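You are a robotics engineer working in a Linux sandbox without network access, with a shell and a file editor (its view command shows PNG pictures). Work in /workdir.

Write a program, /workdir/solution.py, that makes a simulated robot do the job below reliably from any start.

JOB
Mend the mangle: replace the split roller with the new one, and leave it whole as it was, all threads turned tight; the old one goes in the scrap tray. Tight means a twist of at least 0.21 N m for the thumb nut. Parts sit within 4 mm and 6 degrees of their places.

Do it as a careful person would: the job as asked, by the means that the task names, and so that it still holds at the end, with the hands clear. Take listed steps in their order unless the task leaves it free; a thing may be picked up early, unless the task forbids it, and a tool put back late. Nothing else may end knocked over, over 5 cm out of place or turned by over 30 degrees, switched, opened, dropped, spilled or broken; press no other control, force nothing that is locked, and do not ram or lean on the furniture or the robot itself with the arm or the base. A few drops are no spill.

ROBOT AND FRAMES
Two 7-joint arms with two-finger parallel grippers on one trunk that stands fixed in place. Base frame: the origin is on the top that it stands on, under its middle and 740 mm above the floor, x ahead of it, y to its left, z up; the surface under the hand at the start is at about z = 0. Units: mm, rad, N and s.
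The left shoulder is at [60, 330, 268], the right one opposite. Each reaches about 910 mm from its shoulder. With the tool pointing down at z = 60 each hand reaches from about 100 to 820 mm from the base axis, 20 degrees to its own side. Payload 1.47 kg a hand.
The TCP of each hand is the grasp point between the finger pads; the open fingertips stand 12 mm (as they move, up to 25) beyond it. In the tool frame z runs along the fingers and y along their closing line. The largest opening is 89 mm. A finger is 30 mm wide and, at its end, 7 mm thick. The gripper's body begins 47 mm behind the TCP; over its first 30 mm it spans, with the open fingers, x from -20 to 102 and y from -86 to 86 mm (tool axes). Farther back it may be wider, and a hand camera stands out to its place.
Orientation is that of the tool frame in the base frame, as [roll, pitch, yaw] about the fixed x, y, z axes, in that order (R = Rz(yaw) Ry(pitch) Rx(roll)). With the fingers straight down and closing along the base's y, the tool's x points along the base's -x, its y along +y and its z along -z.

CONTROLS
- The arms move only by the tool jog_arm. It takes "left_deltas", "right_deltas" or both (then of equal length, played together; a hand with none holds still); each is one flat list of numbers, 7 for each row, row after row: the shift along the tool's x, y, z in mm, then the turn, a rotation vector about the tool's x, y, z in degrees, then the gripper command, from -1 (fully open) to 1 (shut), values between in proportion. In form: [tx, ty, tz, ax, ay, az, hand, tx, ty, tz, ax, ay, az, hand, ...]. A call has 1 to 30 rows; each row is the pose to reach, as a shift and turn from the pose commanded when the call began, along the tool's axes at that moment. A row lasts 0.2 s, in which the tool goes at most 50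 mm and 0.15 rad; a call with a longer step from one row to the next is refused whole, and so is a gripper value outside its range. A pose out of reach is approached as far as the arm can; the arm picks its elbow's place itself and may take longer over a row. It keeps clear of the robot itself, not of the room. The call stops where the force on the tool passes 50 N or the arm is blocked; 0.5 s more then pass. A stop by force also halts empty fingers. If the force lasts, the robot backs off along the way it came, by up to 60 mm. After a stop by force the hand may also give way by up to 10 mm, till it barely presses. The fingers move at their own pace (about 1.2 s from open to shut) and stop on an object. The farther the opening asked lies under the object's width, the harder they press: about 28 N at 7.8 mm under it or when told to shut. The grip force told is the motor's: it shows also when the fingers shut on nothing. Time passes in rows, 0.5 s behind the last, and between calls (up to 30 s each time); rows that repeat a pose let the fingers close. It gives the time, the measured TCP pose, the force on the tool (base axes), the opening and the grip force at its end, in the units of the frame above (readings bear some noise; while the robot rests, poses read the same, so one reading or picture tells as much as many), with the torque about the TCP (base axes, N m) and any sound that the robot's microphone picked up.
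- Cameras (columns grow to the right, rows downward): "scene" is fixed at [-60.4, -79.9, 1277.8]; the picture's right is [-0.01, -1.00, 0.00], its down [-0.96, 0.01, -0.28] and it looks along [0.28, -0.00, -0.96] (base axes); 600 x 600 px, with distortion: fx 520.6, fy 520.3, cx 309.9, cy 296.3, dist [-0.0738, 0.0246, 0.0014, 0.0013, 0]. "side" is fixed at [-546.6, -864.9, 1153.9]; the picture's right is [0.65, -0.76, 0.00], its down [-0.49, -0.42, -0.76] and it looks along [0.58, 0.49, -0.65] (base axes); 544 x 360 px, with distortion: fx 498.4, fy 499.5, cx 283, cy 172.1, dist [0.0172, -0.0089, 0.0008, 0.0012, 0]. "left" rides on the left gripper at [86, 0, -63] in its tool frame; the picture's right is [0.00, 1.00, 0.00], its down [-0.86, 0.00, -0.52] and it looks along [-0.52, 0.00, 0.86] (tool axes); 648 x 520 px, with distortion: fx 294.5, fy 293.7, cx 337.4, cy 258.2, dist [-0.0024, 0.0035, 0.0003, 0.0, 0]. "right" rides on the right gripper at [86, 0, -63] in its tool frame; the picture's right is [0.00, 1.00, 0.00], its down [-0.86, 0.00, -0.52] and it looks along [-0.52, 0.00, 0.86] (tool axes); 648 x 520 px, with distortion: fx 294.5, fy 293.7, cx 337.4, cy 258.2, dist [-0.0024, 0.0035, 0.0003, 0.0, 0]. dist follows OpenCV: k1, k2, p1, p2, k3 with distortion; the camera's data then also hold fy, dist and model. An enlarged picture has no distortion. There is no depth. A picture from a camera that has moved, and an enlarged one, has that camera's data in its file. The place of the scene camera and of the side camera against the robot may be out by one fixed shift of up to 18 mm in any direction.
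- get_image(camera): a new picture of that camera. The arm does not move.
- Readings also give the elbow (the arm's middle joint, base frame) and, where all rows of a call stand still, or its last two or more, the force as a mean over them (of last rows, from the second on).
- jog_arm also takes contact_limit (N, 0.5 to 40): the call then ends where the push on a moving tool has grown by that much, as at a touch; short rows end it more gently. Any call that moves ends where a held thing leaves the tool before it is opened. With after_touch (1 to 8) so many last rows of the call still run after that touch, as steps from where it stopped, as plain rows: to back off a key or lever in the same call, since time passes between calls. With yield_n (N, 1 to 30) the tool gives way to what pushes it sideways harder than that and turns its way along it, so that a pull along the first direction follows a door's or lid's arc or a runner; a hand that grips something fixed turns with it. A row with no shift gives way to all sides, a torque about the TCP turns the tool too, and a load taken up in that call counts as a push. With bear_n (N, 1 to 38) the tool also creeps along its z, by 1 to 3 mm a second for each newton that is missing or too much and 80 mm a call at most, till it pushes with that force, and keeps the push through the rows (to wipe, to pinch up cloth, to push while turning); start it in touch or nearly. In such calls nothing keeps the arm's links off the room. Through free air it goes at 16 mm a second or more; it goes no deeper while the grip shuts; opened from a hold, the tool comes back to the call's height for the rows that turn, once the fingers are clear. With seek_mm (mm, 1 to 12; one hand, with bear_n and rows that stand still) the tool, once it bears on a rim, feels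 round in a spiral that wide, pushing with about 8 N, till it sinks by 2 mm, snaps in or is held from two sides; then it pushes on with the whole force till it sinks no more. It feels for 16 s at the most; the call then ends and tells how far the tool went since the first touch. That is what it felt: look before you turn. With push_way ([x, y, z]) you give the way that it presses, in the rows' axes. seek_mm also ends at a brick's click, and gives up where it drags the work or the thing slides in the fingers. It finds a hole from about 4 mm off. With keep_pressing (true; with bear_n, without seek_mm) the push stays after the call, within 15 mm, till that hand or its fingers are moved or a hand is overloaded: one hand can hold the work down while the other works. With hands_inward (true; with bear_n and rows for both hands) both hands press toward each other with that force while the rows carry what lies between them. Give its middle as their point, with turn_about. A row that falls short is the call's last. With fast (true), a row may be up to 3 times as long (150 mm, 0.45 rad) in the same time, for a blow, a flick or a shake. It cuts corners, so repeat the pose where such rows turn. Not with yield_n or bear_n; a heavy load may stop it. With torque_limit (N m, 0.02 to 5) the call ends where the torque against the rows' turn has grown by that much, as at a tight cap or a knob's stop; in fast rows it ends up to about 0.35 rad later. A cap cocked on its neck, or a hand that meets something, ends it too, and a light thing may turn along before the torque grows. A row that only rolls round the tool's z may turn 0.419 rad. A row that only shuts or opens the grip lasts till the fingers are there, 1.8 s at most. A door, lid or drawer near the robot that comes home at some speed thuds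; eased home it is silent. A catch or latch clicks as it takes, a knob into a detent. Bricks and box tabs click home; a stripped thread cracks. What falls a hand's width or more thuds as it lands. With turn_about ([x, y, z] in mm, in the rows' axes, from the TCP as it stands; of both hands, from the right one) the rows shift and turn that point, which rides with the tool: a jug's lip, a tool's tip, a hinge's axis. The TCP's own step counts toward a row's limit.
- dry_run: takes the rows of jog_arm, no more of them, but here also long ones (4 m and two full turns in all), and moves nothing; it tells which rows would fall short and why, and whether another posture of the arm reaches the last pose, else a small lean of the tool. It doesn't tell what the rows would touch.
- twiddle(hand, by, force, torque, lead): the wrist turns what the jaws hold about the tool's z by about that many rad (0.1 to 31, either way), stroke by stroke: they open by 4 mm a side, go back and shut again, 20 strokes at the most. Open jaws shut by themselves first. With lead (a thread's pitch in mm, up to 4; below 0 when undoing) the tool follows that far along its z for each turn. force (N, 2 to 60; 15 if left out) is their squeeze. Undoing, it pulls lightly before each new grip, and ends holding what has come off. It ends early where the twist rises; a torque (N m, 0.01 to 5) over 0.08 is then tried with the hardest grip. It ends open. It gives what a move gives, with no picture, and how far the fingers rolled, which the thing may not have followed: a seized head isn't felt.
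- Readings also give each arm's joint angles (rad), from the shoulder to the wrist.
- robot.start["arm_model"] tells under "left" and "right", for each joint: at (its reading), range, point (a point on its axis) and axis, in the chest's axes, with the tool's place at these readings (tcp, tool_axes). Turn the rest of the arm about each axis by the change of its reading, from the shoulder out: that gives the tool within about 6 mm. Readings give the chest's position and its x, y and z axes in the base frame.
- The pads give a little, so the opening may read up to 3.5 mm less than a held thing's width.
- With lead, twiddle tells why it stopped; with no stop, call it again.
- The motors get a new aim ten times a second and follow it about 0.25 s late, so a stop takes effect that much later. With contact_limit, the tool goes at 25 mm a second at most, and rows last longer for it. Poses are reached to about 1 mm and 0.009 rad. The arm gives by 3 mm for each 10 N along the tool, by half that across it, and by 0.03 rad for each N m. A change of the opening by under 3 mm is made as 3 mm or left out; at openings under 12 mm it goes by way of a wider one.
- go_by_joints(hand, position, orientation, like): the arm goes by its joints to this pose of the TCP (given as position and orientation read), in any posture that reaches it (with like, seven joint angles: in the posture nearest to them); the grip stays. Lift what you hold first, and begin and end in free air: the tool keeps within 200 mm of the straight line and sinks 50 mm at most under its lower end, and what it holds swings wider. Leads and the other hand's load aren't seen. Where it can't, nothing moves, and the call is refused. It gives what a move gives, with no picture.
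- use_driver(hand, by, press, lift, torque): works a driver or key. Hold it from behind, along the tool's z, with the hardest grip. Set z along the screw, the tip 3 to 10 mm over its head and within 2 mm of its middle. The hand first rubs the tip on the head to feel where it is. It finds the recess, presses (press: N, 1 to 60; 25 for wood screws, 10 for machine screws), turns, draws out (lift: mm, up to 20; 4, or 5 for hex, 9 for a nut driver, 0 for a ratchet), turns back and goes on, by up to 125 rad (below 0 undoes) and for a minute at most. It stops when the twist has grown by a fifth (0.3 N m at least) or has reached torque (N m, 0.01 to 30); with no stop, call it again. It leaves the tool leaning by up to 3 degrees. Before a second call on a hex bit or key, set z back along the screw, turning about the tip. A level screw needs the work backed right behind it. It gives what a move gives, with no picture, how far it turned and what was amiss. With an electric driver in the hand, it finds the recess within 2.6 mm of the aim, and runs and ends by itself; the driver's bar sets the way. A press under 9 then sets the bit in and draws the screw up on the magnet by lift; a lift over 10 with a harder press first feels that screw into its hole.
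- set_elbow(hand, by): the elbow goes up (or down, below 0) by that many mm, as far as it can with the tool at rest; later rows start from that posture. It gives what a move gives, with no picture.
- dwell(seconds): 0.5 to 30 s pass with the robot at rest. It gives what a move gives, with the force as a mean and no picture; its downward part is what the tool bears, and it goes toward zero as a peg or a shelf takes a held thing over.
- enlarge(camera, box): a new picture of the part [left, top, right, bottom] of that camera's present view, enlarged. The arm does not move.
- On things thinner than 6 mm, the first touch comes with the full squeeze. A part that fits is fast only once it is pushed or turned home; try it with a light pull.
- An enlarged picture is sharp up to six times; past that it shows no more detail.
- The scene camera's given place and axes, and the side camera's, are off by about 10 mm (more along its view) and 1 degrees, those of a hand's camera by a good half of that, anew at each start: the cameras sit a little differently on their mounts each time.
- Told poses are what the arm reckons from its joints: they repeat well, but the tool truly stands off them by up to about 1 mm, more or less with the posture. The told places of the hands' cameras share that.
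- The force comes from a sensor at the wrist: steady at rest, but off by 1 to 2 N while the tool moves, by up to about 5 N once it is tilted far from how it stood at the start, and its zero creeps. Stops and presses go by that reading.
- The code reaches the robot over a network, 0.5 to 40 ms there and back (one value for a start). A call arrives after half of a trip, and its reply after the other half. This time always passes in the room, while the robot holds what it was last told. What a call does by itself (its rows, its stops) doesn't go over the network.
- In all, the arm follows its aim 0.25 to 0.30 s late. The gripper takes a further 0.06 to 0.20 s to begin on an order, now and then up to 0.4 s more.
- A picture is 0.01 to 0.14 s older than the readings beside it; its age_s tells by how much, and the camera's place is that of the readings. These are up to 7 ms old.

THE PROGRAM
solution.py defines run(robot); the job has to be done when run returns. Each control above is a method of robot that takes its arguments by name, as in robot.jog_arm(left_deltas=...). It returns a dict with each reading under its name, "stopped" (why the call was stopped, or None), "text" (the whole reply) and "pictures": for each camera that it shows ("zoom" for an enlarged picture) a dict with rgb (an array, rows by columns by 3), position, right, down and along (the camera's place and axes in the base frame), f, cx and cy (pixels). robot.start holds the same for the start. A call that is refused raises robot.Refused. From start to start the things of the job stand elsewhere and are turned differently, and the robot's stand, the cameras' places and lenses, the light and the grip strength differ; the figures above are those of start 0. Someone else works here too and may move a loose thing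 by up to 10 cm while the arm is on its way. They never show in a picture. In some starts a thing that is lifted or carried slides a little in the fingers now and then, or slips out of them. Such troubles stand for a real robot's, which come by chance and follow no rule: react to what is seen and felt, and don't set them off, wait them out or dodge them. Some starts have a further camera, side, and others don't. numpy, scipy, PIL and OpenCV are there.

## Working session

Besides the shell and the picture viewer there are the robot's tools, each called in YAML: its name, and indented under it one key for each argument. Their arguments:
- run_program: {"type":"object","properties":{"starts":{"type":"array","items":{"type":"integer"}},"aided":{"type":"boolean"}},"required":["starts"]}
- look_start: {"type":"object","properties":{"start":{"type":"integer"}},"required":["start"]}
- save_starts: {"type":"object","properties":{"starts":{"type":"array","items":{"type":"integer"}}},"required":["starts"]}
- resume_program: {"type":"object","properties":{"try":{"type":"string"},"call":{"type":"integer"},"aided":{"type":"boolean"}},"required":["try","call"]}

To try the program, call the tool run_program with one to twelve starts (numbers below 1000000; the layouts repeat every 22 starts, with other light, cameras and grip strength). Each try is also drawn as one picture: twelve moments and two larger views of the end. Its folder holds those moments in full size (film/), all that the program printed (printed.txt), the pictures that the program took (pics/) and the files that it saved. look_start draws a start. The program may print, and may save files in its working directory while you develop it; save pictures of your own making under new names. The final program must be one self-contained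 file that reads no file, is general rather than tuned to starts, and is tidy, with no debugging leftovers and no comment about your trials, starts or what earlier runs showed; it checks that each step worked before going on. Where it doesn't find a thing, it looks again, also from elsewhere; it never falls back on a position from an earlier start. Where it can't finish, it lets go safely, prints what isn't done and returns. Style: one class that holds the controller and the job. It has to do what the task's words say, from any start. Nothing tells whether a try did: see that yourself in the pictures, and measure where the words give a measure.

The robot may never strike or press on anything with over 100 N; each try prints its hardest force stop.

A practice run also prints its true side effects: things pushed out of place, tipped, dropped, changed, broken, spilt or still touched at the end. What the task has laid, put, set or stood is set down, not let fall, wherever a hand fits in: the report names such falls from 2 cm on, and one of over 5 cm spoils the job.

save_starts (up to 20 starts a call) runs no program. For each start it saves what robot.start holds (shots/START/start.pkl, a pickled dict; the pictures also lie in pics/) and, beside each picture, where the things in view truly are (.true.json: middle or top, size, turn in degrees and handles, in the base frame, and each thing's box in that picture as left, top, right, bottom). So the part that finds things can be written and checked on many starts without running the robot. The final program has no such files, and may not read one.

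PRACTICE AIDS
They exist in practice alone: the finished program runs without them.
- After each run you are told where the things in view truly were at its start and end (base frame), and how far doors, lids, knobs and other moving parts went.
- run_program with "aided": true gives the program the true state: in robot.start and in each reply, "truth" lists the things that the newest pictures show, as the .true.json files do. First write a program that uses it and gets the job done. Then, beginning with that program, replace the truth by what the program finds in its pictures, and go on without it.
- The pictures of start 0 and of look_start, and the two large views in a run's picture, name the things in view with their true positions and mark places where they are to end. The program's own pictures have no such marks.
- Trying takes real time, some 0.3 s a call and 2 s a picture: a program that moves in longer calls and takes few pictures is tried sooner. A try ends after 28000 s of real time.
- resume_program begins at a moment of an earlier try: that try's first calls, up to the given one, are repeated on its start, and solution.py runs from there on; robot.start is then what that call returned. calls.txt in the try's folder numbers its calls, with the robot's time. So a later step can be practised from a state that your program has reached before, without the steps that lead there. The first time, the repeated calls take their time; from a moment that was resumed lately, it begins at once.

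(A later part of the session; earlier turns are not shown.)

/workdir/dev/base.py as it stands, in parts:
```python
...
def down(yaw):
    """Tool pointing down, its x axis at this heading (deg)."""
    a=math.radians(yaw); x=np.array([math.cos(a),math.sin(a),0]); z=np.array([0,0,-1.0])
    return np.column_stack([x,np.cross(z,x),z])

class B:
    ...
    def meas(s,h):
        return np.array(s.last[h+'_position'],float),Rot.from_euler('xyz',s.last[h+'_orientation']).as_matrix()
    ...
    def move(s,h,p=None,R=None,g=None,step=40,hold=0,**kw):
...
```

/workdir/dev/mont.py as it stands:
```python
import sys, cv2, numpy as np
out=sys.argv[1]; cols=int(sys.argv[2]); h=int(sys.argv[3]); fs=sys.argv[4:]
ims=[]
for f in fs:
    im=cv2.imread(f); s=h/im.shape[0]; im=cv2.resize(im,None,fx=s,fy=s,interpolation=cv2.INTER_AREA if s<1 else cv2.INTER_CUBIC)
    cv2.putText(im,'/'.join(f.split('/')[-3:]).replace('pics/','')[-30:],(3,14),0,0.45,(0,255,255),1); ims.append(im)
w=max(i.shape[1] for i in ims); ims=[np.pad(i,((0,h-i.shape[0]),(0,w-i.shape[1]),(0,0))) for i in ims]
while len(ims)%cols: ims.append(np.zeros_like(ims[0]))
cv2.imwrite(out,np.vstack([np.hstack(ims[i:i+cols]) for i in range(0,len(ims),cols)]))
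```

View /workdir/pics/m.png

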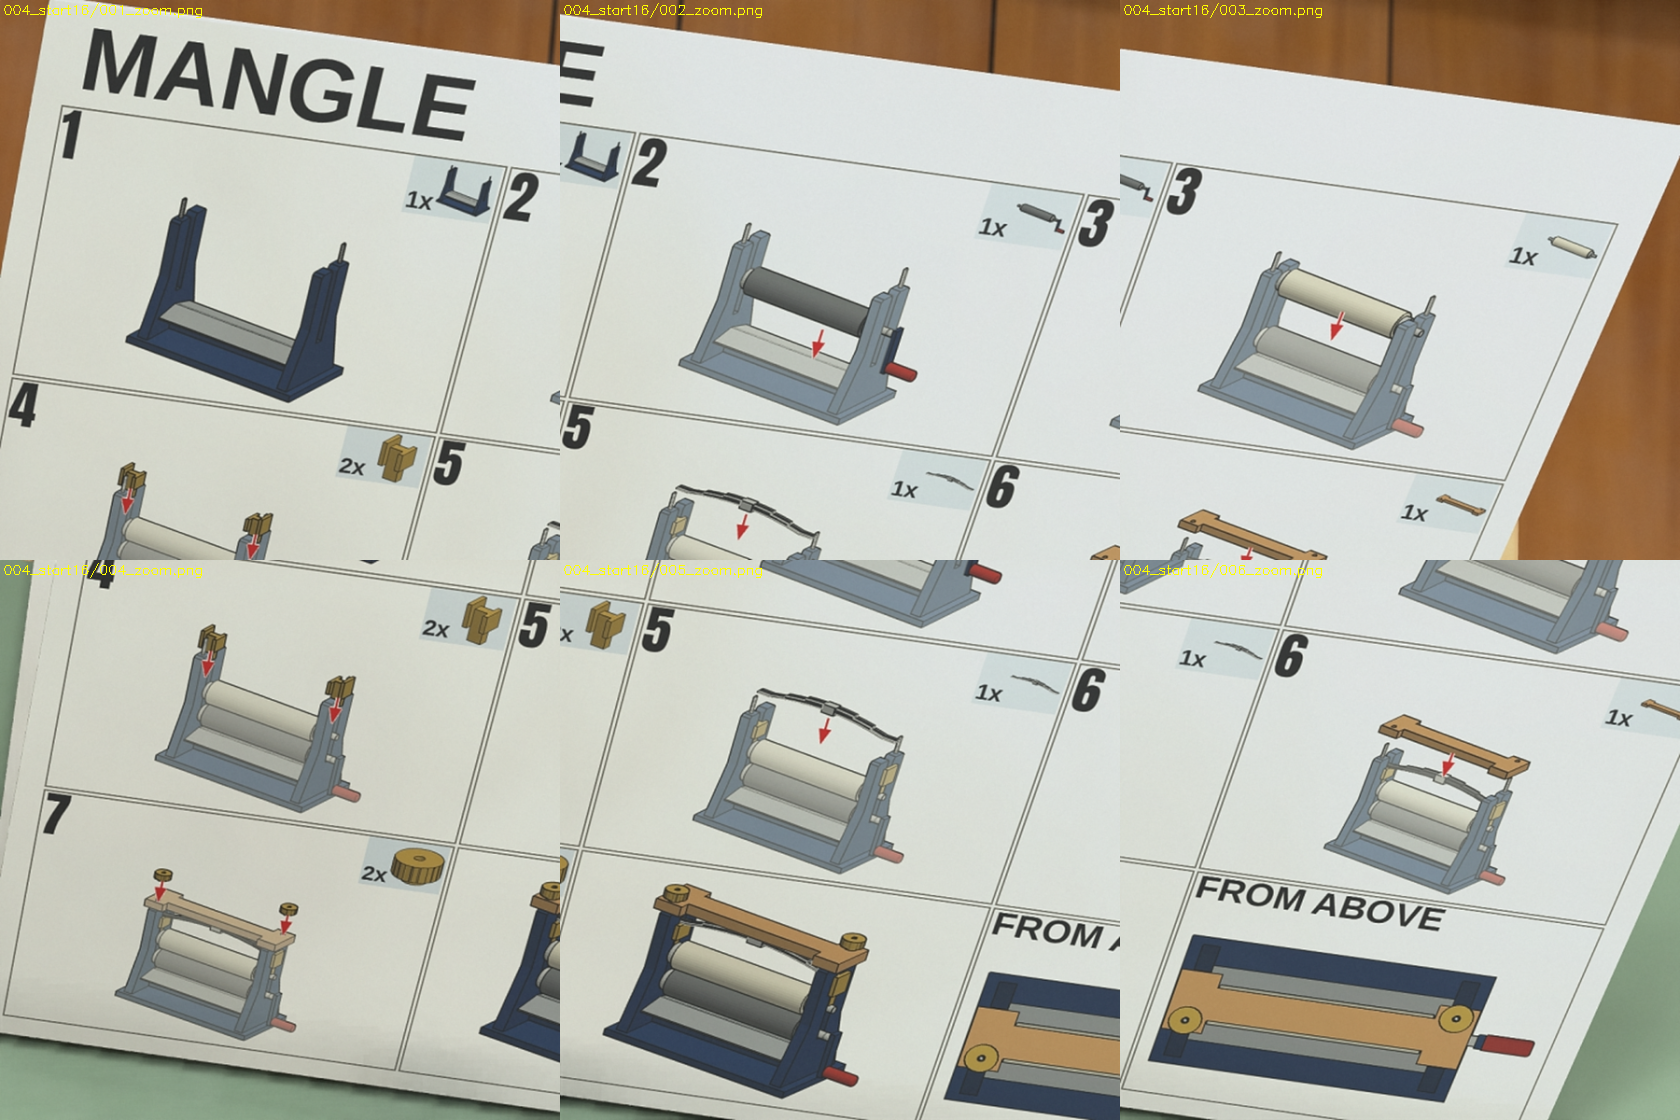

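View /workdir/pics/m2.png

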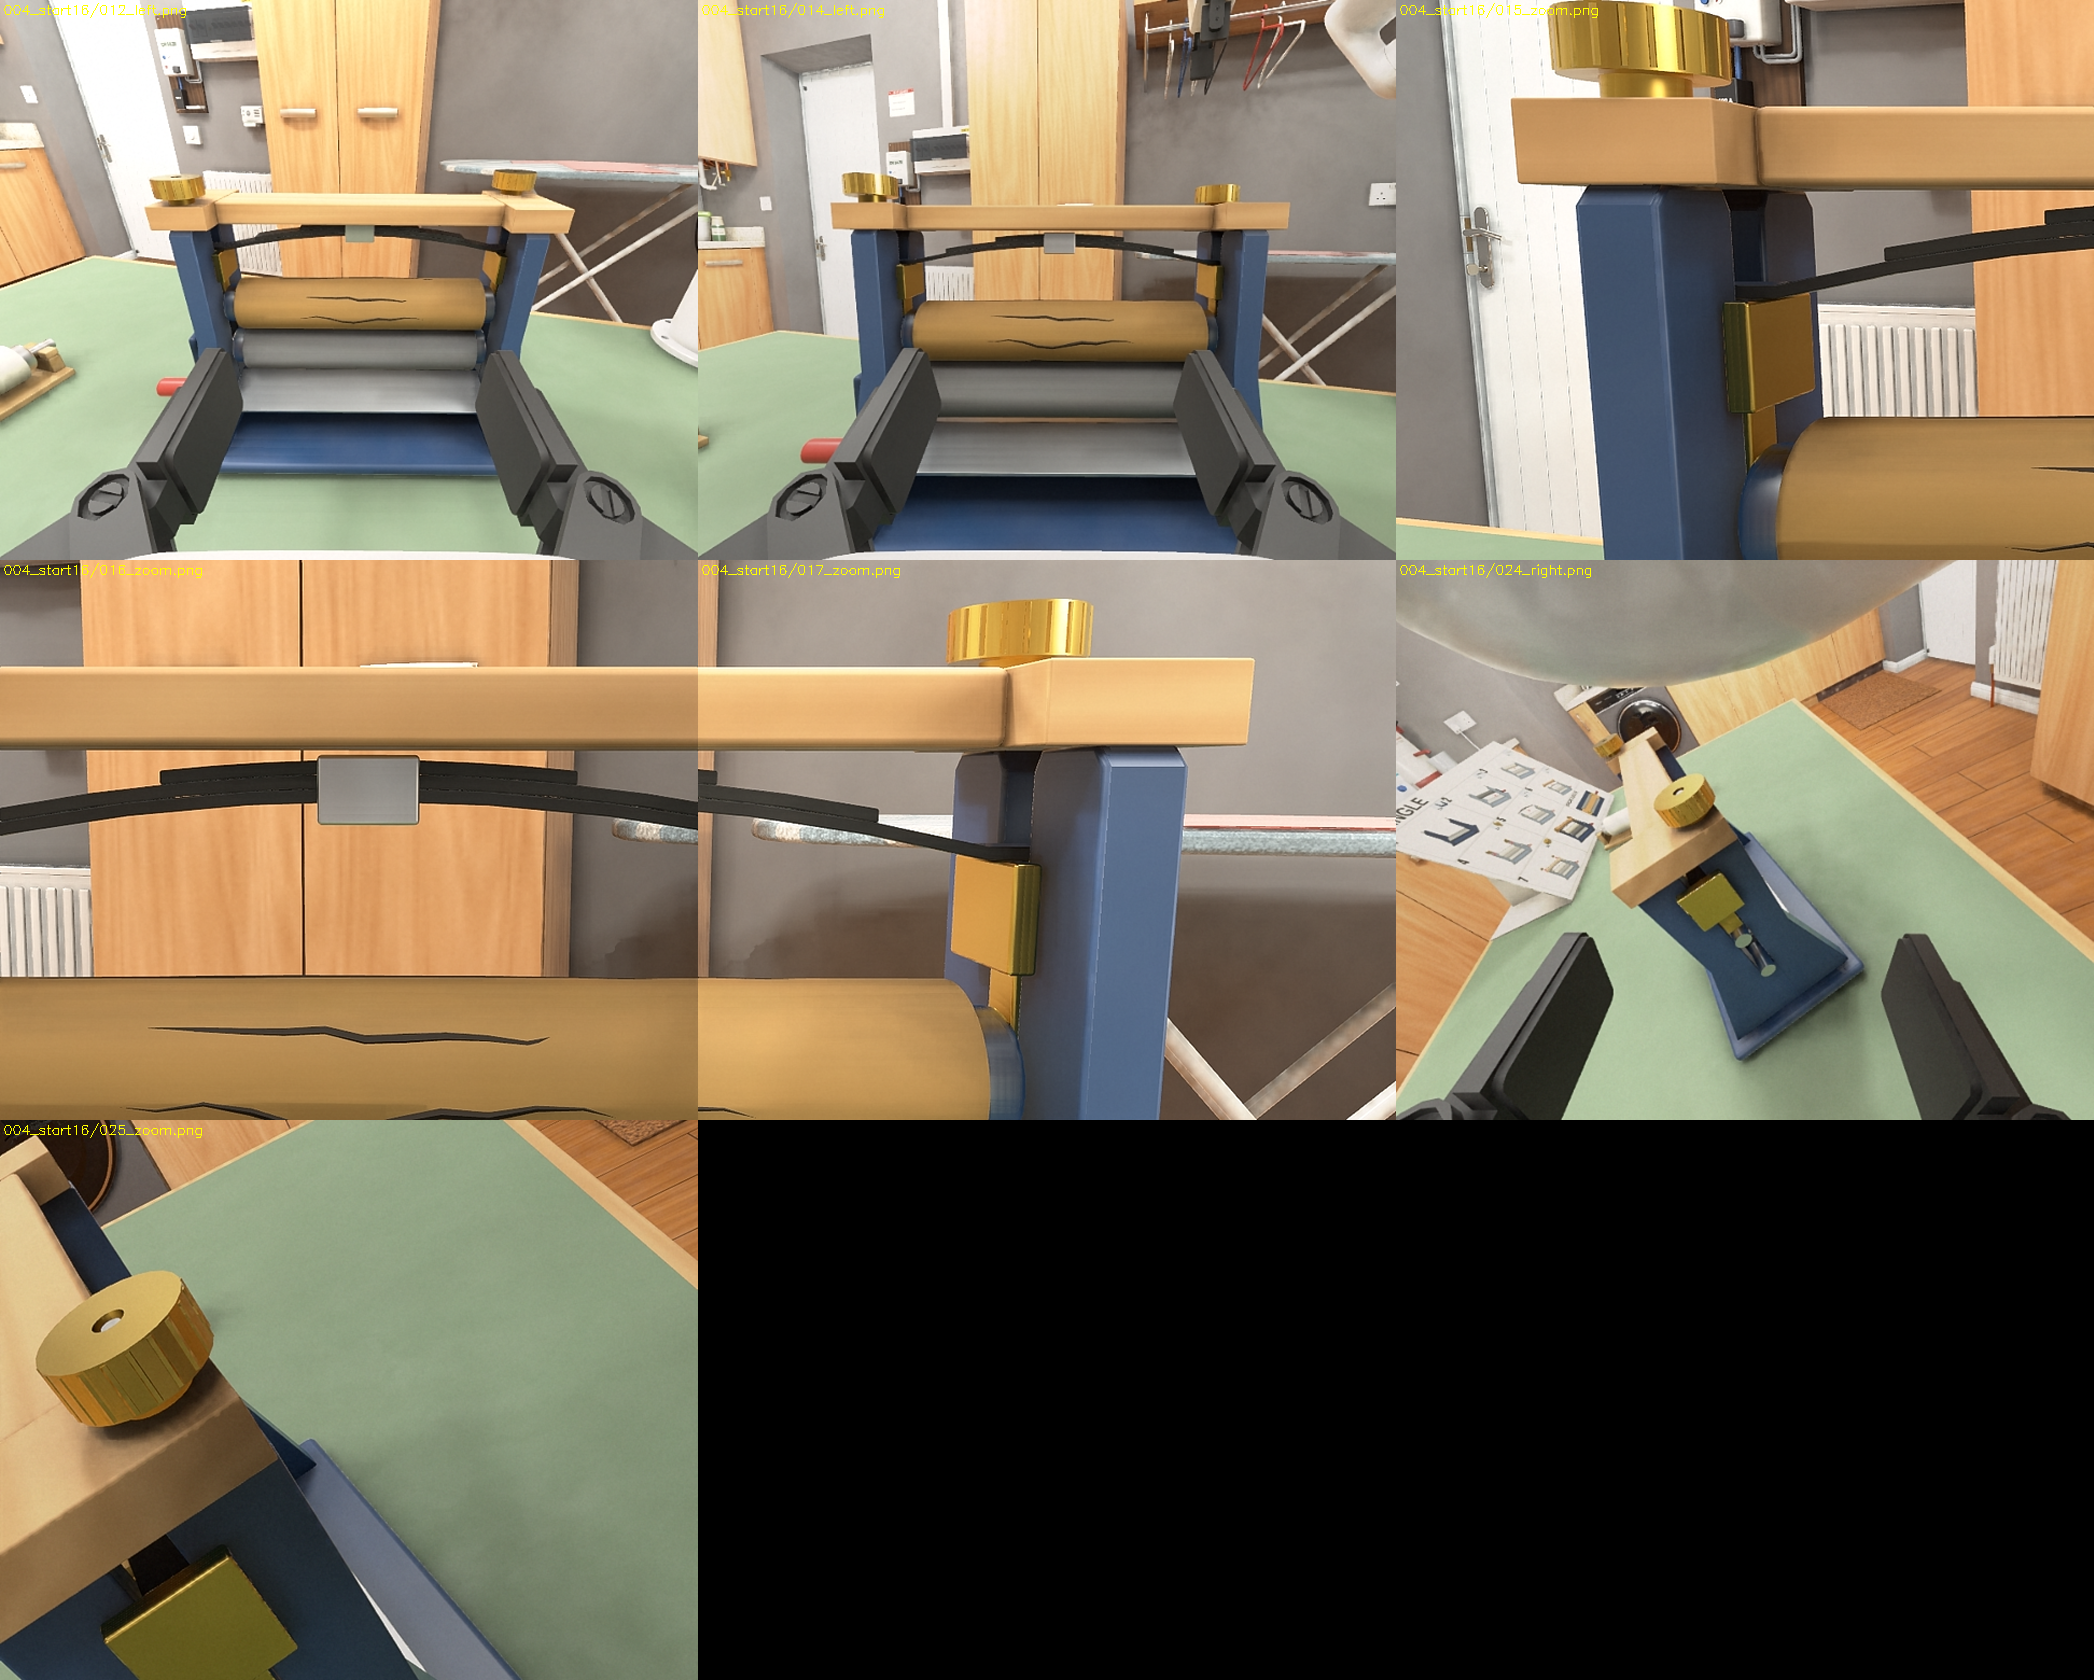

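```bash
cd /workdir; cat >> dev/base.py <<'E'
def brief(r,h):
    skip=('left' if h=='right' else 'right','chest',h+'_elbow',h+'_orient')
    return ' | '.join(l for l in r['text'].split('\n') if not l.startswith(skip))
def tr(r,names):
    return [(t['name'],t.get('centre'),t['yaw'],t.get('tilt'),t.get('foot_top_z')) for t in r.get('truth',[]) if t['name'] in names]
E
cat dev/base.py > solution.py; cat >> solution.py <<'E'
def run(robot):
    b=B(robot)
    b.move('left',[350,350,450])
    h='right'
    b.move(h,[371,-164,300],down(195),g=-0.2)
    robot.get_image(camera=h)
    r=b.move(h,[371,-164,246],hold=2); print(brief(r,h))
    robot.get_image(camera=h)
    r=b.move(h,g=1); print(brief(r,h))
    r=robot.get_image(camera=h); print(tr(r,['thumb nut']))
    for i in range(4):
        r=robot.twiddle(hand=h,by=-12,force=30,lead=-1.0); print(brief(r,h))
        r=robot.get_image(camera=h); print(tr(r,['thumb nut','mangle frame']))
E
```

```text
(no output)
```

run_program:
  starts: [16]
  aided: true

```text
start 16: the program ran to its end; ended at 214 s after 15 calls; force stops 0; side effects: mg nut0 is still touched; picture: runs/005_start16/film.png
truly, at the start (base frame, mm): mangle frame middle [482.0, -114.0, 117.0], turned 15.0 degrees; crank roller middle [512.0, -106.0, 64.0], turned 15.0 degrees; new roller middle [850.0, 50.0, 34.0], turned 90.0 degrees; bearing block middle [366.0, -144.0, 160.0], turned -165.0 degrees; bearing block middle [599.0, -84.0, 160.0], turned 15.0 degrees; leaf spring middle [482.0, -114.0, 190.0], turned 15.0 degrees; top bar middle [482.0, -114.0, 210.0], turned 15.0 degrees; thumb nut middle [371.0, -164.0, 227.0], turned 15.0 degrees; thumb nut middle [593.0, -64.0, 227.0], turned 15.0 degrees; split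 roller middle [482.0, -114.0, 129.0], turned 15.0 degrees; scrap top [143.0, 45.0, 4.0], turned -5.0 degrees
truly, at the end (base frame, mm): mangle frame middle [482.0, -114.0, 117.0], turned 15.0 degrees; crank roller middle [512.0, -106.0, 64.0], turned 15.0 degrees; new roller middle [850.0, 50.0, 34.0], turned 90.0 degrees; bearing block middle [366.0, -144.0, 160.0], turned -165.0 degrees; bearing block middle [599.0, -84.0, 160.0], turned 15.0 degrees; leaf spring middle [482.0, -114.0, 190.0], turned 15.0 degrees; top bar middle [482.0, -114.0, 210.0], turned 15.0 degrees; thumb nut middle [372.0, -165.0, 238.0], turned 56.0 degrees; thumb nut middle [593.0, -64.0, 227.0], turned 15.0 degrees; split roller middle [482.0, -114.0, 129.0], turned 15.0 degrees; scrap top [143.0, 45.0, 4.0], turned -5.0 degrees; scrap tray middle [143.0, 45.0, 15.0], turned -5.0 degrees; folded beige shorts middle [361.0, -164.0, -163.0], turned -179.0 degrees; folded grey shorts middle [349.0, -161.0, -179.0], turned 179.0 degrees; shorts board middle [360.0, -170.0, -190.0], turned 180.0 degrees
2] | right_force: [-0.1, -0.1, 0.2] | right_mean force: [-0.08, 0.1, 0.26] | right_ft_torque: [-0.02, 0.0, 0.0] | right_width: 30.0 | right_finger_force: 27.7 | right_joint angles: [1.286, -0.541, -0.677, 2.374, -0.351, 1.227, -2.602] | right joints allow a turn about the tool's z of: [6.109, -1.222]
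[('thumb nut', [371.0, -164.0, 227.0], 15.0, 0, [218.0, 235.0]), ('thumb nut', [593.0, -64.0, 227.0], 15.0, 0, [218.0, 235.0])]
t: 70.4 | right_position: [371.2, -164.3, 247.3] | right_force: [0.2, -0.1, 0.0] | right_mean force: [0.18, -0.08, 0.04] | right_ft_torque: [0.02, 0.03, 0.0] | right_width: 45.2 | right_finger_force: 0.0 | right_joint angles: [1.478, -0.641, -0.813, 2.363, -0.473, 1.285, -1.943] | fingers rolled: -12.008 | strokes: 5
[('mangle frame', [482.0, -114.0, 117.0], 15.0, 0, [0.0, 234.0]), ('thumb nut', [371.0, -164.0, 229.0], -18.0, 0, [220.0, 237.0]), ('thumb nut', [593.0, -64.0, 227.0], 15.0, 0, [218.0, 235.0])]
t: 135.7 | right_position: [371.3, -164.5, 248.7] | right_force: [0.2, 0.0, 0.1] | right_mean force: [0.24, -0.09, -0.04] | right_ft_torque: [0.0, 0.03, 0.0] | right_width: 44.9 | right_finger_force: 0.1 | right_joint angles: [1.311, -0.56, -0.696, 2.372, -0.367, 1.234, -1.478] | fingers rolled: -12.008 | strokes: 5
[('mangle frame', [482.0, -114.0, 117.0], 15.0, 0, [0.0, 234.0]), ('thumb nut', [371.0, -164.0, 230.0], -51.0, 0, [222.0, 239.0]), ('thumb nut', [593.0, -64.0, 227.0], 15.0, 0, [218.0, 235.0])]
t: 204.5 | right_position: [371.3, -164.5, 250.2] | right_force: [0.3, 0.3, 0.4] | right_mean force: [0.3, 0.24, 0.19] | right_ft_torque: [-0.04, 0.04, -0.01] | right_width: 44.9 | right_finger_force: 0.0 | right_joint angles: [1.204, -0.525, -0.614, 2.375, -0.305, 1.215, -0.984] | fingers rolled: -12.008 | strokes: 6
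[('mangle frame', [482.0, -114.0, 117.0], 15.0, 0, [0.0, 234.0]), ('thumb nut', [371.0, -164.0, 232.0], -84.0, 0, [224.0, 241.0]), ('thumb nut', [593.0, -64.0, 227.0], 15.0, 0, [218.0, 235.0])]
t: 213.5 | right_position: [371.4, -164.7, 255.5] | right_force: [0.0, 0.0, -0.5] | right_ft_torque: [-0.01, 0.0, -0.01] | right_width: 29.6 | right_finger_force: 28.7 | right_joint angles: [1.855, -0.988, -0.979, 2.306, -0.763, 1.539, -3.002] | fingers rolled: -2.443 | strokes: 2 | stopped: it has come off its thread and is still held
[('mangle frame', [482.0, -114.0, 117.0], 15.0, 0, [0.0, 234.0]), ('thumb nut', [372.0, -165.0, 238.0], 56.0, 0, [229.0, 246.0]), ('thumb nut', [593.0, -64.0, 227.0], 15.0, 0, [218.0, 235.0])]
```

```bash
cd /workdir; P=runs/005_start16/pics; cat runs/005_start16/calls.txt | tr '\n' ';'; head -c 1200 runs/005_start16/printed.txt; ls $P/*.png | xargs -n1 basename | tr '\n' ' '; python3 dev/mont.py pics/m.png 2 520 $(ls $P/*_right.png | sed -n '2,4p;8p')
```

```text
1 3.0 s jog_arm;2 4.4 s jog_arm;3 4.4 s get_image;4 5.8 s jog_arm;5 5.8 s get_image;6 7.2 s jog_arm;7 7.2 s get_image;8 70.4 s twiddle;9 70.5 s get_image;10 135.7 s twiddle;11 135.7 s get_image;12 204.5 s twiddle;13 204.5 s get_image;14 213.5 s twiddle;15 213.5 s get_image;t: 5.8 | right_position: [371.5, -164.5, 246.2] | right_force: [0.0, 0.2, 0.1] | right_mean force: [0.06, 0.26, -0.2] | right_ft_torque: [-0.03, -0.01, 0.0] | right_width: 52.6 | right_finger_force: 0.1 | right_joint angles: [1.286, -0.541, -0.679, 2.374, -0.349, 1.227, -2.602] | right joints allow a turn about the tool's z of: [6.109, -1.222]
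t: 7.2 | right_position: [371.5, -164.6, 246.2] | right_force: [-0.1, -0.1, 0.2] | right_mean force: [-0.08, 0.1, 0.26] | right_ft_torque: [-0.02, 0.0, 0.0] | right_width: 30.0 | right_finger_force: 27.7 | right_joint angles: [1.286, -0.541, -0.677, 2.374, -0.351, 1.227, -2.602] | right joints allow a turn about the tool's z of: [6.109, -1.222]
[('thumb nut', [371.0, -164.0, 227.0], 15.0, 0, [218.0, 235.0]), ('thumb nut', [593.0, -64.0, 227.0], 15.0, 0, [218.0, 235.0])]
t: 70.4 | right_position: [371.2, -164.3, 247.3] | right_force: [0.2, -0.1, 0.0] | right_mean force: [0.18, -0.08, 0.04] | right_ft_torque: [0.02, 0.03, 0.0] | right_width: 45.2 | right_finger_force: 0.0 | right_joint angles: [1.478, -0.641, -0.813, 2.363, -0.473, 1.285, -1.943] | fingers rolled: -12.008 | strokes: 5
[('mangle frame', [482.0, -114.0, 117.0], 15.0, 0, [0.0, 234000_left.png 000_right.png 000_scene.png 000_side.png 003_right.png 006_right.png 008_right.png 011_right.png 014_right.png 017_right.png 019_right.png 
```

View /workdir/pics/m.png

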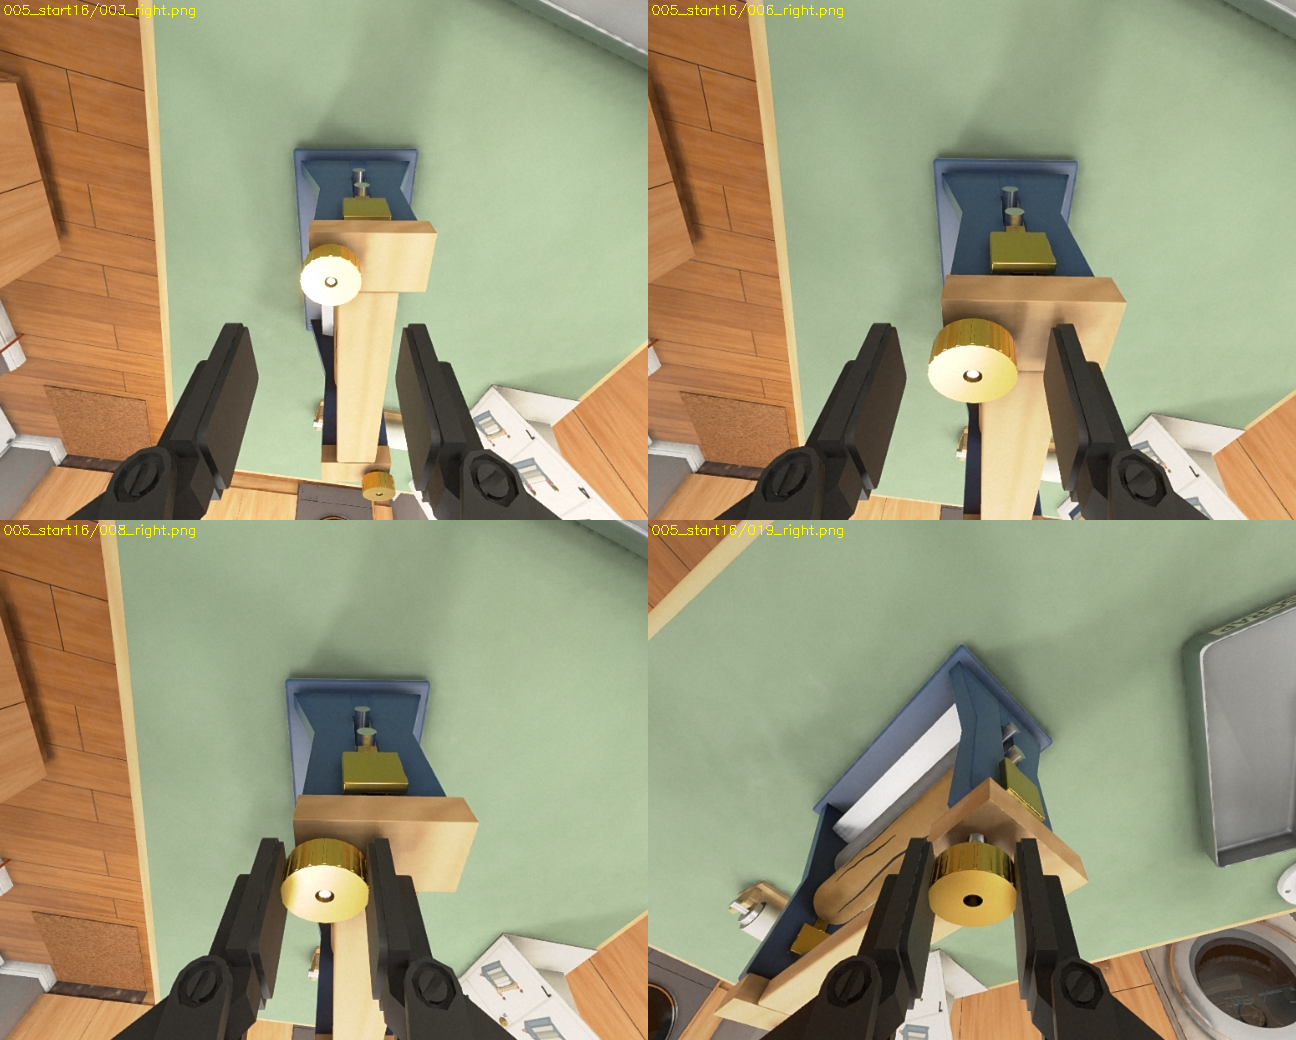

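```bash
cd /workdir; cat dev/base.py > solution.py; cat >> solution.py <<'E'
def run(robot):
    b=B(robot); h='right'; b.g[h]=1
    c=np.array([482.3,-113.7,0.]); a=math.radians(15); u=np.array([math.cos(a),math.sin(a),0]); v=np.array([-u[1],u[0],0]); z=np.array([0,0,1.])
    def G(w): return 1-2*w/89
    def pic(names):
        r=robot.get_image(camera=h); print(tr(r,names)); return r
    def setdown(x,y,zz,w):
        b.move(h,[x,y,zz+15])
        r=b.move(h,[x,y,zz-5],step=2,contact_limit=3)
        b.move(h,g=G(w),hold=1)
        b.move(h,[x,y,zz+60]); 
    p=b.cmd[h][0]
    b.move(h,p+z*40); b.move(h,[380,-280,290],down(180))
    setdown(380,-280,27,50); pic(['thumb nut'])
    b.move(h,[380,-280,300])
    n=c+u*120+v*20
    b.move(h,n+z*300,down(195)); b.move(h,n+z*246)
    for i in range(3):
        r=robot.twiddle(hand=h,by=-31,force=30,lead=-1.0); print(brief(r,h))
        if r['stopped']: break
    b.last=r; b.cmd[h]=b.meas(h); b.g[h]=1
    b.move(h,b.cmd[h][0]+z*40); b.move(h,[460,-280,290],down(180))
    setdown(460,-280,27,50); pic(['thumb nut'])
    b.move(h,[460,-280,300],g=G(60))
    b.move(h,c+z*300,down(195)); pic(['top bar'])
    b.move(h,c+z*226); r=b.move(h,g=1); print(brief(r,h)); pic(['top bar'])
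    r=b.move(h,c+z*270,step=10,hold=3); print(brief(r,h)); pic(['top bar','leaf spring'])
    b.move(h,[600,-330,270],down(270-60))
E
```

```text
(no output)
```

resume_program:
  try: "005_start16"
  call: 15
  aided: true

```text
start 16: the program ran to its end; ended at 440 s after 29 calls; force stops 0; side effects: mg yoke is still touched; picture: runs/006_start16/film.png
truly, at the start (base frame, mm): mangle frame middle [482.0, -114.0, 117.0], turned 15.0 degrees; crank roller middle [512.0, -106.0, 64.0], turned 15.0 degrees; new roller middle [850.0, 50.0, 34.0], turned 90.0 degrees; bearing block middle [366.0, -144.0, 160.0], turned -165.0 degrees; bearing block middle [599.0, -84.0, 160.0], turned 15.0 degrees; leaf spring middle [482.0, -114.0, 190.0], turned 15.0 degrees; top bar middle [482.0, -114.0, 210.0], turned 15.0 degrees; thumb nut middle [371.0, -164.0, 227.0], turned 15.0 degrees; thumb nut middle [593.0, -64.0, 227.0], turned 15.0 degrees; split roller middle [482.0, -114.0, 129.0], turned 15.0 degrees; scrap top [143.0, 45.0, 4.0], turned -5.0 degrees
truly, at the end (base frame, mm): mangle frame middle [482.0, -114.0, 117.0], turned 15.0 degrees; crank roller middle [512.0, -106.0, 64.0], turned 15.0 degrees; new roller middle [850.0, 50.0, 34.0], turned 90.0 degrees; bearing block middle [366.0, -144.0, 160.0], turned -165.0 degrees; bearing block middle [599.0, -84.0, 160.0], turned 15.0 degrees; leaf spring middle [482.0, -114.0, 190.0], turned 15.0 degrees; top bar middle [601.0, -330.0, 254.0], turned 30.0 degrees; thumb nut middle [381.0, -279.0, 9.0], turned -4.0 degrees; thumb nut middle [460.0, -279.0, 9.0], turned -3.0 degrees; split roller middle [482.0, -114.0, 129.0], turned 15.0 degrees; scrap top [143.0,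 45.0, 4.0], turned -5.0 degrees
dth: 45.2 | right_finger_force: 0.1 | right_joint angles: [2.765, -1.077, -1.52, 1.335, -1.087, 1.719, -2.744] | fingers rolled: -12.566 | strokes: 5
t: 419.7 | right_position: [593.7, -63.9, 257.4] | right_force: [0.1, 0.2, -0.7] | right_ft_torque: [-0.02, 0.02, -0.01] | right_width: 30.0 | right_finger_force: 28.2 | right_joint angles: [2.791, -1.068, -1.522, 1.297, -1.089, 1.751, -2.759] | fingers rolled: -12.566 | strokes: 5 | stopped: it has come off its thread and is still held
move right [ 460. -280.   22.] -> t: 427.3 | left_position: [350.5, 349.8, 449.7] | left_orientation: [3.142, 0.002, 3.141] | left_force: [-0.3, 0.6, 0.1] | left_ft_torque: [-0.07, -0.05, 0.0] | left_width: 88.9 | left_finger_force: 0.1 | left_joint angles: [0.499, -0.581, -0.335, 1.88, -0.187, 1.813, -2.971] | left_elbow: [-37.0, 401.9, 540.0] | right_position: [459.5, -279.2, 27.5] | right_orientation: [3.14, -0.002, 3.138] | right_force: [0.2, 0.1, 0.0] | right_ft_torque: [-0.01, 0.04, -0.01] | right_width: 30.0 | right_finger_force: 27.7 | right_joint angles: [1.819, -1.318, -1.627, 2.372, -1.429, 1.351, -2.112] | right_elbow: [180.9, -593.1, 337.9] | right joints allow a turn about the tool's z of: [5.76, -0.873] | chest position: [-0.1, 0.0, 268.0] | chest axes: [[1.0, 0.0, 0.0], [0.0, 1.0, 0.0], [0.0, 0.0, 1.0]] | stopped in row 10 (right hand): the force on the tool changed by as much as was asked; the commanded 
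[('thumb nut', [381.0, -279.0, 9.0], -4.0, 0, [0.0, 17.0]), ('thumb nut', [460.0, -279.0, 9.0], -3.0, 0, [0.0, 17.0])]
[('top bar', [482.0, -114.0, 210.0], 15.0, 0, [202.0, 218.0])]
t: 435.6 | right_position: [481.4, -114.0, 226.3] | right_force: [0.5, 0.1, 0.2] | right_mean force: [0.35, -0.01, -0.07] | right_ft_torque: [-0.03, 0.04, -0.02] | right_width: 35.9 | right_finger_force: 28.0 | right_joint angles: [2.302, -1.007, -1.339, 1.95, -0.97, 1.553, -2.231] | right joints allow a turn about the tool's z of: [5.934, -0.873]
[('top bar', [482.0, -114.0, 210.0], 15.0, 0, [202.0, 218.0])]
t: 437.8 | right_position: [481.6, -113.6, 269.8] | right_force: [0.0, 0.1, -1.7] | right_mean force: [-0.16, -0.03, -1.57] | right_ft_torque: [-0.01, 0.0, -0.01] | right_width: 35.9 | right_finger_force: 27.6 | right_joint angles: [2.313, -0.956, -1.283, 1.861, -0.906, 1.625, -2.26] | right joints allow a turn about the tool's z of: [5.934, -0.873]
[('leaf spring', [482.0, -114.0, 190.0], 15.0, 0, [178.0, 201.0]), ('top bar', [482.0, -113.0, 254.0], 15.0, 0, [246.0, 262.0])]
```

```bash
cd /workdir; tail -3 runs/006_start16/calls.txt; cat >> dev/base.py <<'E'
def G(w): return 1-2*w/89
E
sed -i "s/print('move',h,np.round(p,1),'->',s.last\['text'\].replace('\\\\n',' | ')\[:900\])/print('move',h,np.round(p,1),'->',brief(s.last,h)[:700])/" dev/base.py
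sed -i "s/h+'_elbow',h+'_orient')/h+'_elbow',h+'_orient',h+'_joint',h+' joints allow','stops so')/" dev/base.py
cat dev/base.py > solution.py; cat >> solution.py <<'E'
def run(robot):
    b=B(robot); h='right'; b.g[h]=1
    c=np.array([482.3,-113.7,0.]); a=math.radians(15); u=np.array([math.cos(a),math.sin(a),0]); v=np.array([-u[1],u[0],0]); z=np.array([0,0,1.])
    def pic(names):
        r=robot.get_image(camera=h); print(tr(r,names)); return r
    def setdown(x,y,zz,w):
        b.move(h,[x,y,zz+15])
        r=b.move(h,[x,y,zz-5],step=2,contact_limit=3)
        b.move(h,g=G(w),hold=1)
        b.move(h,[x,y,zz+60]); 
    b.move(h,[560,-370,270],down(180))
    setdown(560,-370,26,60); pic(['top bar'])
    b.move(h,[560,-370,300],g=G(40))
    b.move(h,c+z*300,down(195)); pic(['leaf spring'])
    b.move(h,c+z*206); r=b.move(h,g=1); print(brief(r,h)); pic(['leaf spring'])
    r=b.move(h,c+z*280,step=10,hold=3); print(brief(r,h)); pic(['leaf spring'])
    b.move(h,[560,80,280],down(180))
    setdown(560,80,28,40); pic(['leaf spring'])
    b.move(h,[560,80,300],g=G(50))
    b.move(h,c-u*120+z*300,down(195)); pic(['bearing block'])
    robot.enlarge(camera=h,box=[270,220,400,350])
    b.move(h,c-u*40+z*230,down(195)); pic(['bearing block'])
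    robot.enlarge(camera=h,box=[240,20,420,200])
    b.move(h,c-u*120+z*280,down(105)); pic(['bearing block'])
    r=b.move(h,c-u*120+z*180,step=3,contact_limit=3); pic(['bearing block'])
E
```

```text
42 437.8 s jog_arm
43 437.8 s get_image
44 439.8 s jog_arm
```

resume_program:
  try: "006_start16"
  call: 44
  aided: true

```text
start 16: the program ran to its end; ended at 487 s after 32 calls; force stops 0; side effects: mg frame is still touched; picture: runs/007_start16/film.png
truly, at the start (base frame, mm): mangle frame middle [482.0, -114.0, 117.0], turned 15.0 degrees; crank roller middle [512.0, -106.0, 64.0], turned 15.0 degrees; new roller middle [850.0, 50.0, 34.0], turned 90.0 degrees; bearing block middle [366.0, -144.0, 160.0], turned -165.0 degrees; bearing block middle [599.0, -84.0, 160.0], turned 15.0 degrees; leaf spring middle [482.0, -114.0, 190.0], turned 15.0 degrees; top bar middle [482.0, -114.0, 210.0], turned 15.0 degrees; thumb nut middle [371.0, -164.0, 227.0], turned 15.0 degrees; thumb nut middle [593.0, -64.0, 227.0], turned 15.0 degrees; split roller middle [482.0, -114.0, 129.0], turned 15.0 degrees; scrap top [143.0, 45.0, 4.0], turned -5.0 degrees
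truly, at the end (base frame, mm): mangle frame middle [482.0, -114.0, 117.0], turned 15.0 degrees; crank roller middle [512.0, -106.0, 64.0], turned 15.0 degrees; new roller middle [850.0, 50.0, 34.0], turned 90.0 degrees; bearing block middle [366.0, -144.0, 160.0], turned -165.0 degrees; bearing block middle [599.0, -84.0, 160.0], turned 15.0 degrees; leaf spring middle [559.0, 80.0, 11.0], turned 0.0 degrees; top bar middle [561.0, -369.0, 8.0], turned 0.0 degrees; thumb nut middle [381.0, -279.0, 9.0], turned -4.0 degrees; thumb nut middle [460.0, -279.0, 9.0], turned -3.0 degrees; split roller middle [482.0, -114.0, 129.0], turned 15.0 degrees; scrap tray middle [143.0, 45.0, 15.0], turned -5.0 degrees; folded beige shorts middle [361.0, -164.0, -163.0], turned -179.0 degrees; folded grey shorts middle [349.0, -161.0, -179.0], turned 179.0 degrees; shorts board middle [360.0, -170.0, -190.0], turned 180.0 degrees
t_force: [0.4, 0.1, -0.2] | right_ft_torque: [0.01, -0.14, 0.01] | right_width: 35.9 | right_finger_force: 27.9 | stopped in row 10 (right hand): the force on the tool changed by as much as was asked; the commanded pose now lies on the row's line, as far along as the tool got
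[('top bar', [561.0, -369.0, 8.0], 0.0, 0, [0.0, 16.0])]
[('leaf spring', [482.0, -114.0, 190.0], 15.0, 0, [178.0, 201.0])]
t: 455.0 | right_position: [481.2, -114.0, 204.5] | right_force: [0.1, -0.2, 0.0] | right_mean force: [0.13, -0.05, 0.02] | right_ft_torque: [-0.02, 0.05, -0.06] | right_width: 15.2 | right_finger_force: 27.9
[('leaf spring', [482.0, -114.0, 190.0], 15.0, 0, [178.0, 201.0])]
t: 457.8 | right_position: [481.4, -113.4, 278.9] | right_force: [0.1, 0.3, -1.4] | right_mean force: [0.16, 0.21, -1.33] | right_ft_torque: [-0.04, 0.03, -0.02] | right_width: 14.8 | right_finger_force: 27.8
[('leaf spring', [482.0, -113.0, 264.0], 15.0, 0, [252.0, 275.0])]
move right [560.  80.  23.] -> t: 466.1 | right_position: [558.6, 80.1, 26.4] | right_force: [0.6, 0.0, 0.2] | right_ft_torque: [0.03, -0.1, -0.01] | right_width: 14.8 | right_finger_force: 28.0 | stopped in row 10 (right hand): the force on the tool changed by as much as was asked; the commanded pose now lies on the row's line, as far along as the tool got
[('leaf spring', [559.0, 80.0, 11.0], 0.0, 0, [0.0, 23.0])]
[('bearing block', [366.0, -144.0, 160.0], -165.0, 0, [134.0, 186.0]), ('bearing block', [599.0, -84.0, 160.0], 15.0, 0, [134.0, 186.0])]
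[('bearing block', [366.0, -144.0, 160.0], -165.0, 0, [134.0, 186.0]), ('bearing block', [599.0, -84.0, 160.0], 15.0, 0, [134.0, 186.0])]
[('bearing block', [366.0, -144.0, 160.0], -165.0, 0, [134.0, 186.0]), ('bearing block', [599.0, -84.0, 160.0], 15.0, 0, [134.0, 186.0])]
move right [ 366.4 -144.8  230. ] -> t: 483.1 | right_position: [368.1, -144.9, 231.7] | right_force: [0.1, -0.1, -0.1] | right_ft_torque: [0.03, 0.02, -0.01] | right_width: 49.9 | right_finger_force: 0.0
move right [ 366.4 -144.8  180. ] -> t: 487.2 | right_position: [366.5, -144.8, 187.0] | right_force: [-0.4, -0.1, 0.7] | right_ft_torque: [0.01, 0.01, -0.02] | right_width: 49.9 | right_finger_force: 0.1 | stopped in row 18 (right hand): the force on the tool changed by as much as was asked; the commanded pose now lies on the row's line, as far along as the tool got
[('bearing block', [366.0, -144.0, 160.0], -165.0, 0, [134.0, 186.0]), ('bearing block', [599.0, -84.0, 160.0], 15.0, 0, [134.0, 186.0])]
```

```bash
cd /workdir; P=runs/007_start16/pics; ls $P/*.png | xargs -n1 basename | tr '\n' ' '; python3 dev/mont.py pics/m.png 4 420 $(ls $P/*.png | tail -11)
```

```text
062_right.png 065_right.png 068_right.png 070_right.png 077_right.png 080_right.png 081_zoom.png 083_right.png 084_zoom.png 086_right.png 089_right.png 
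```

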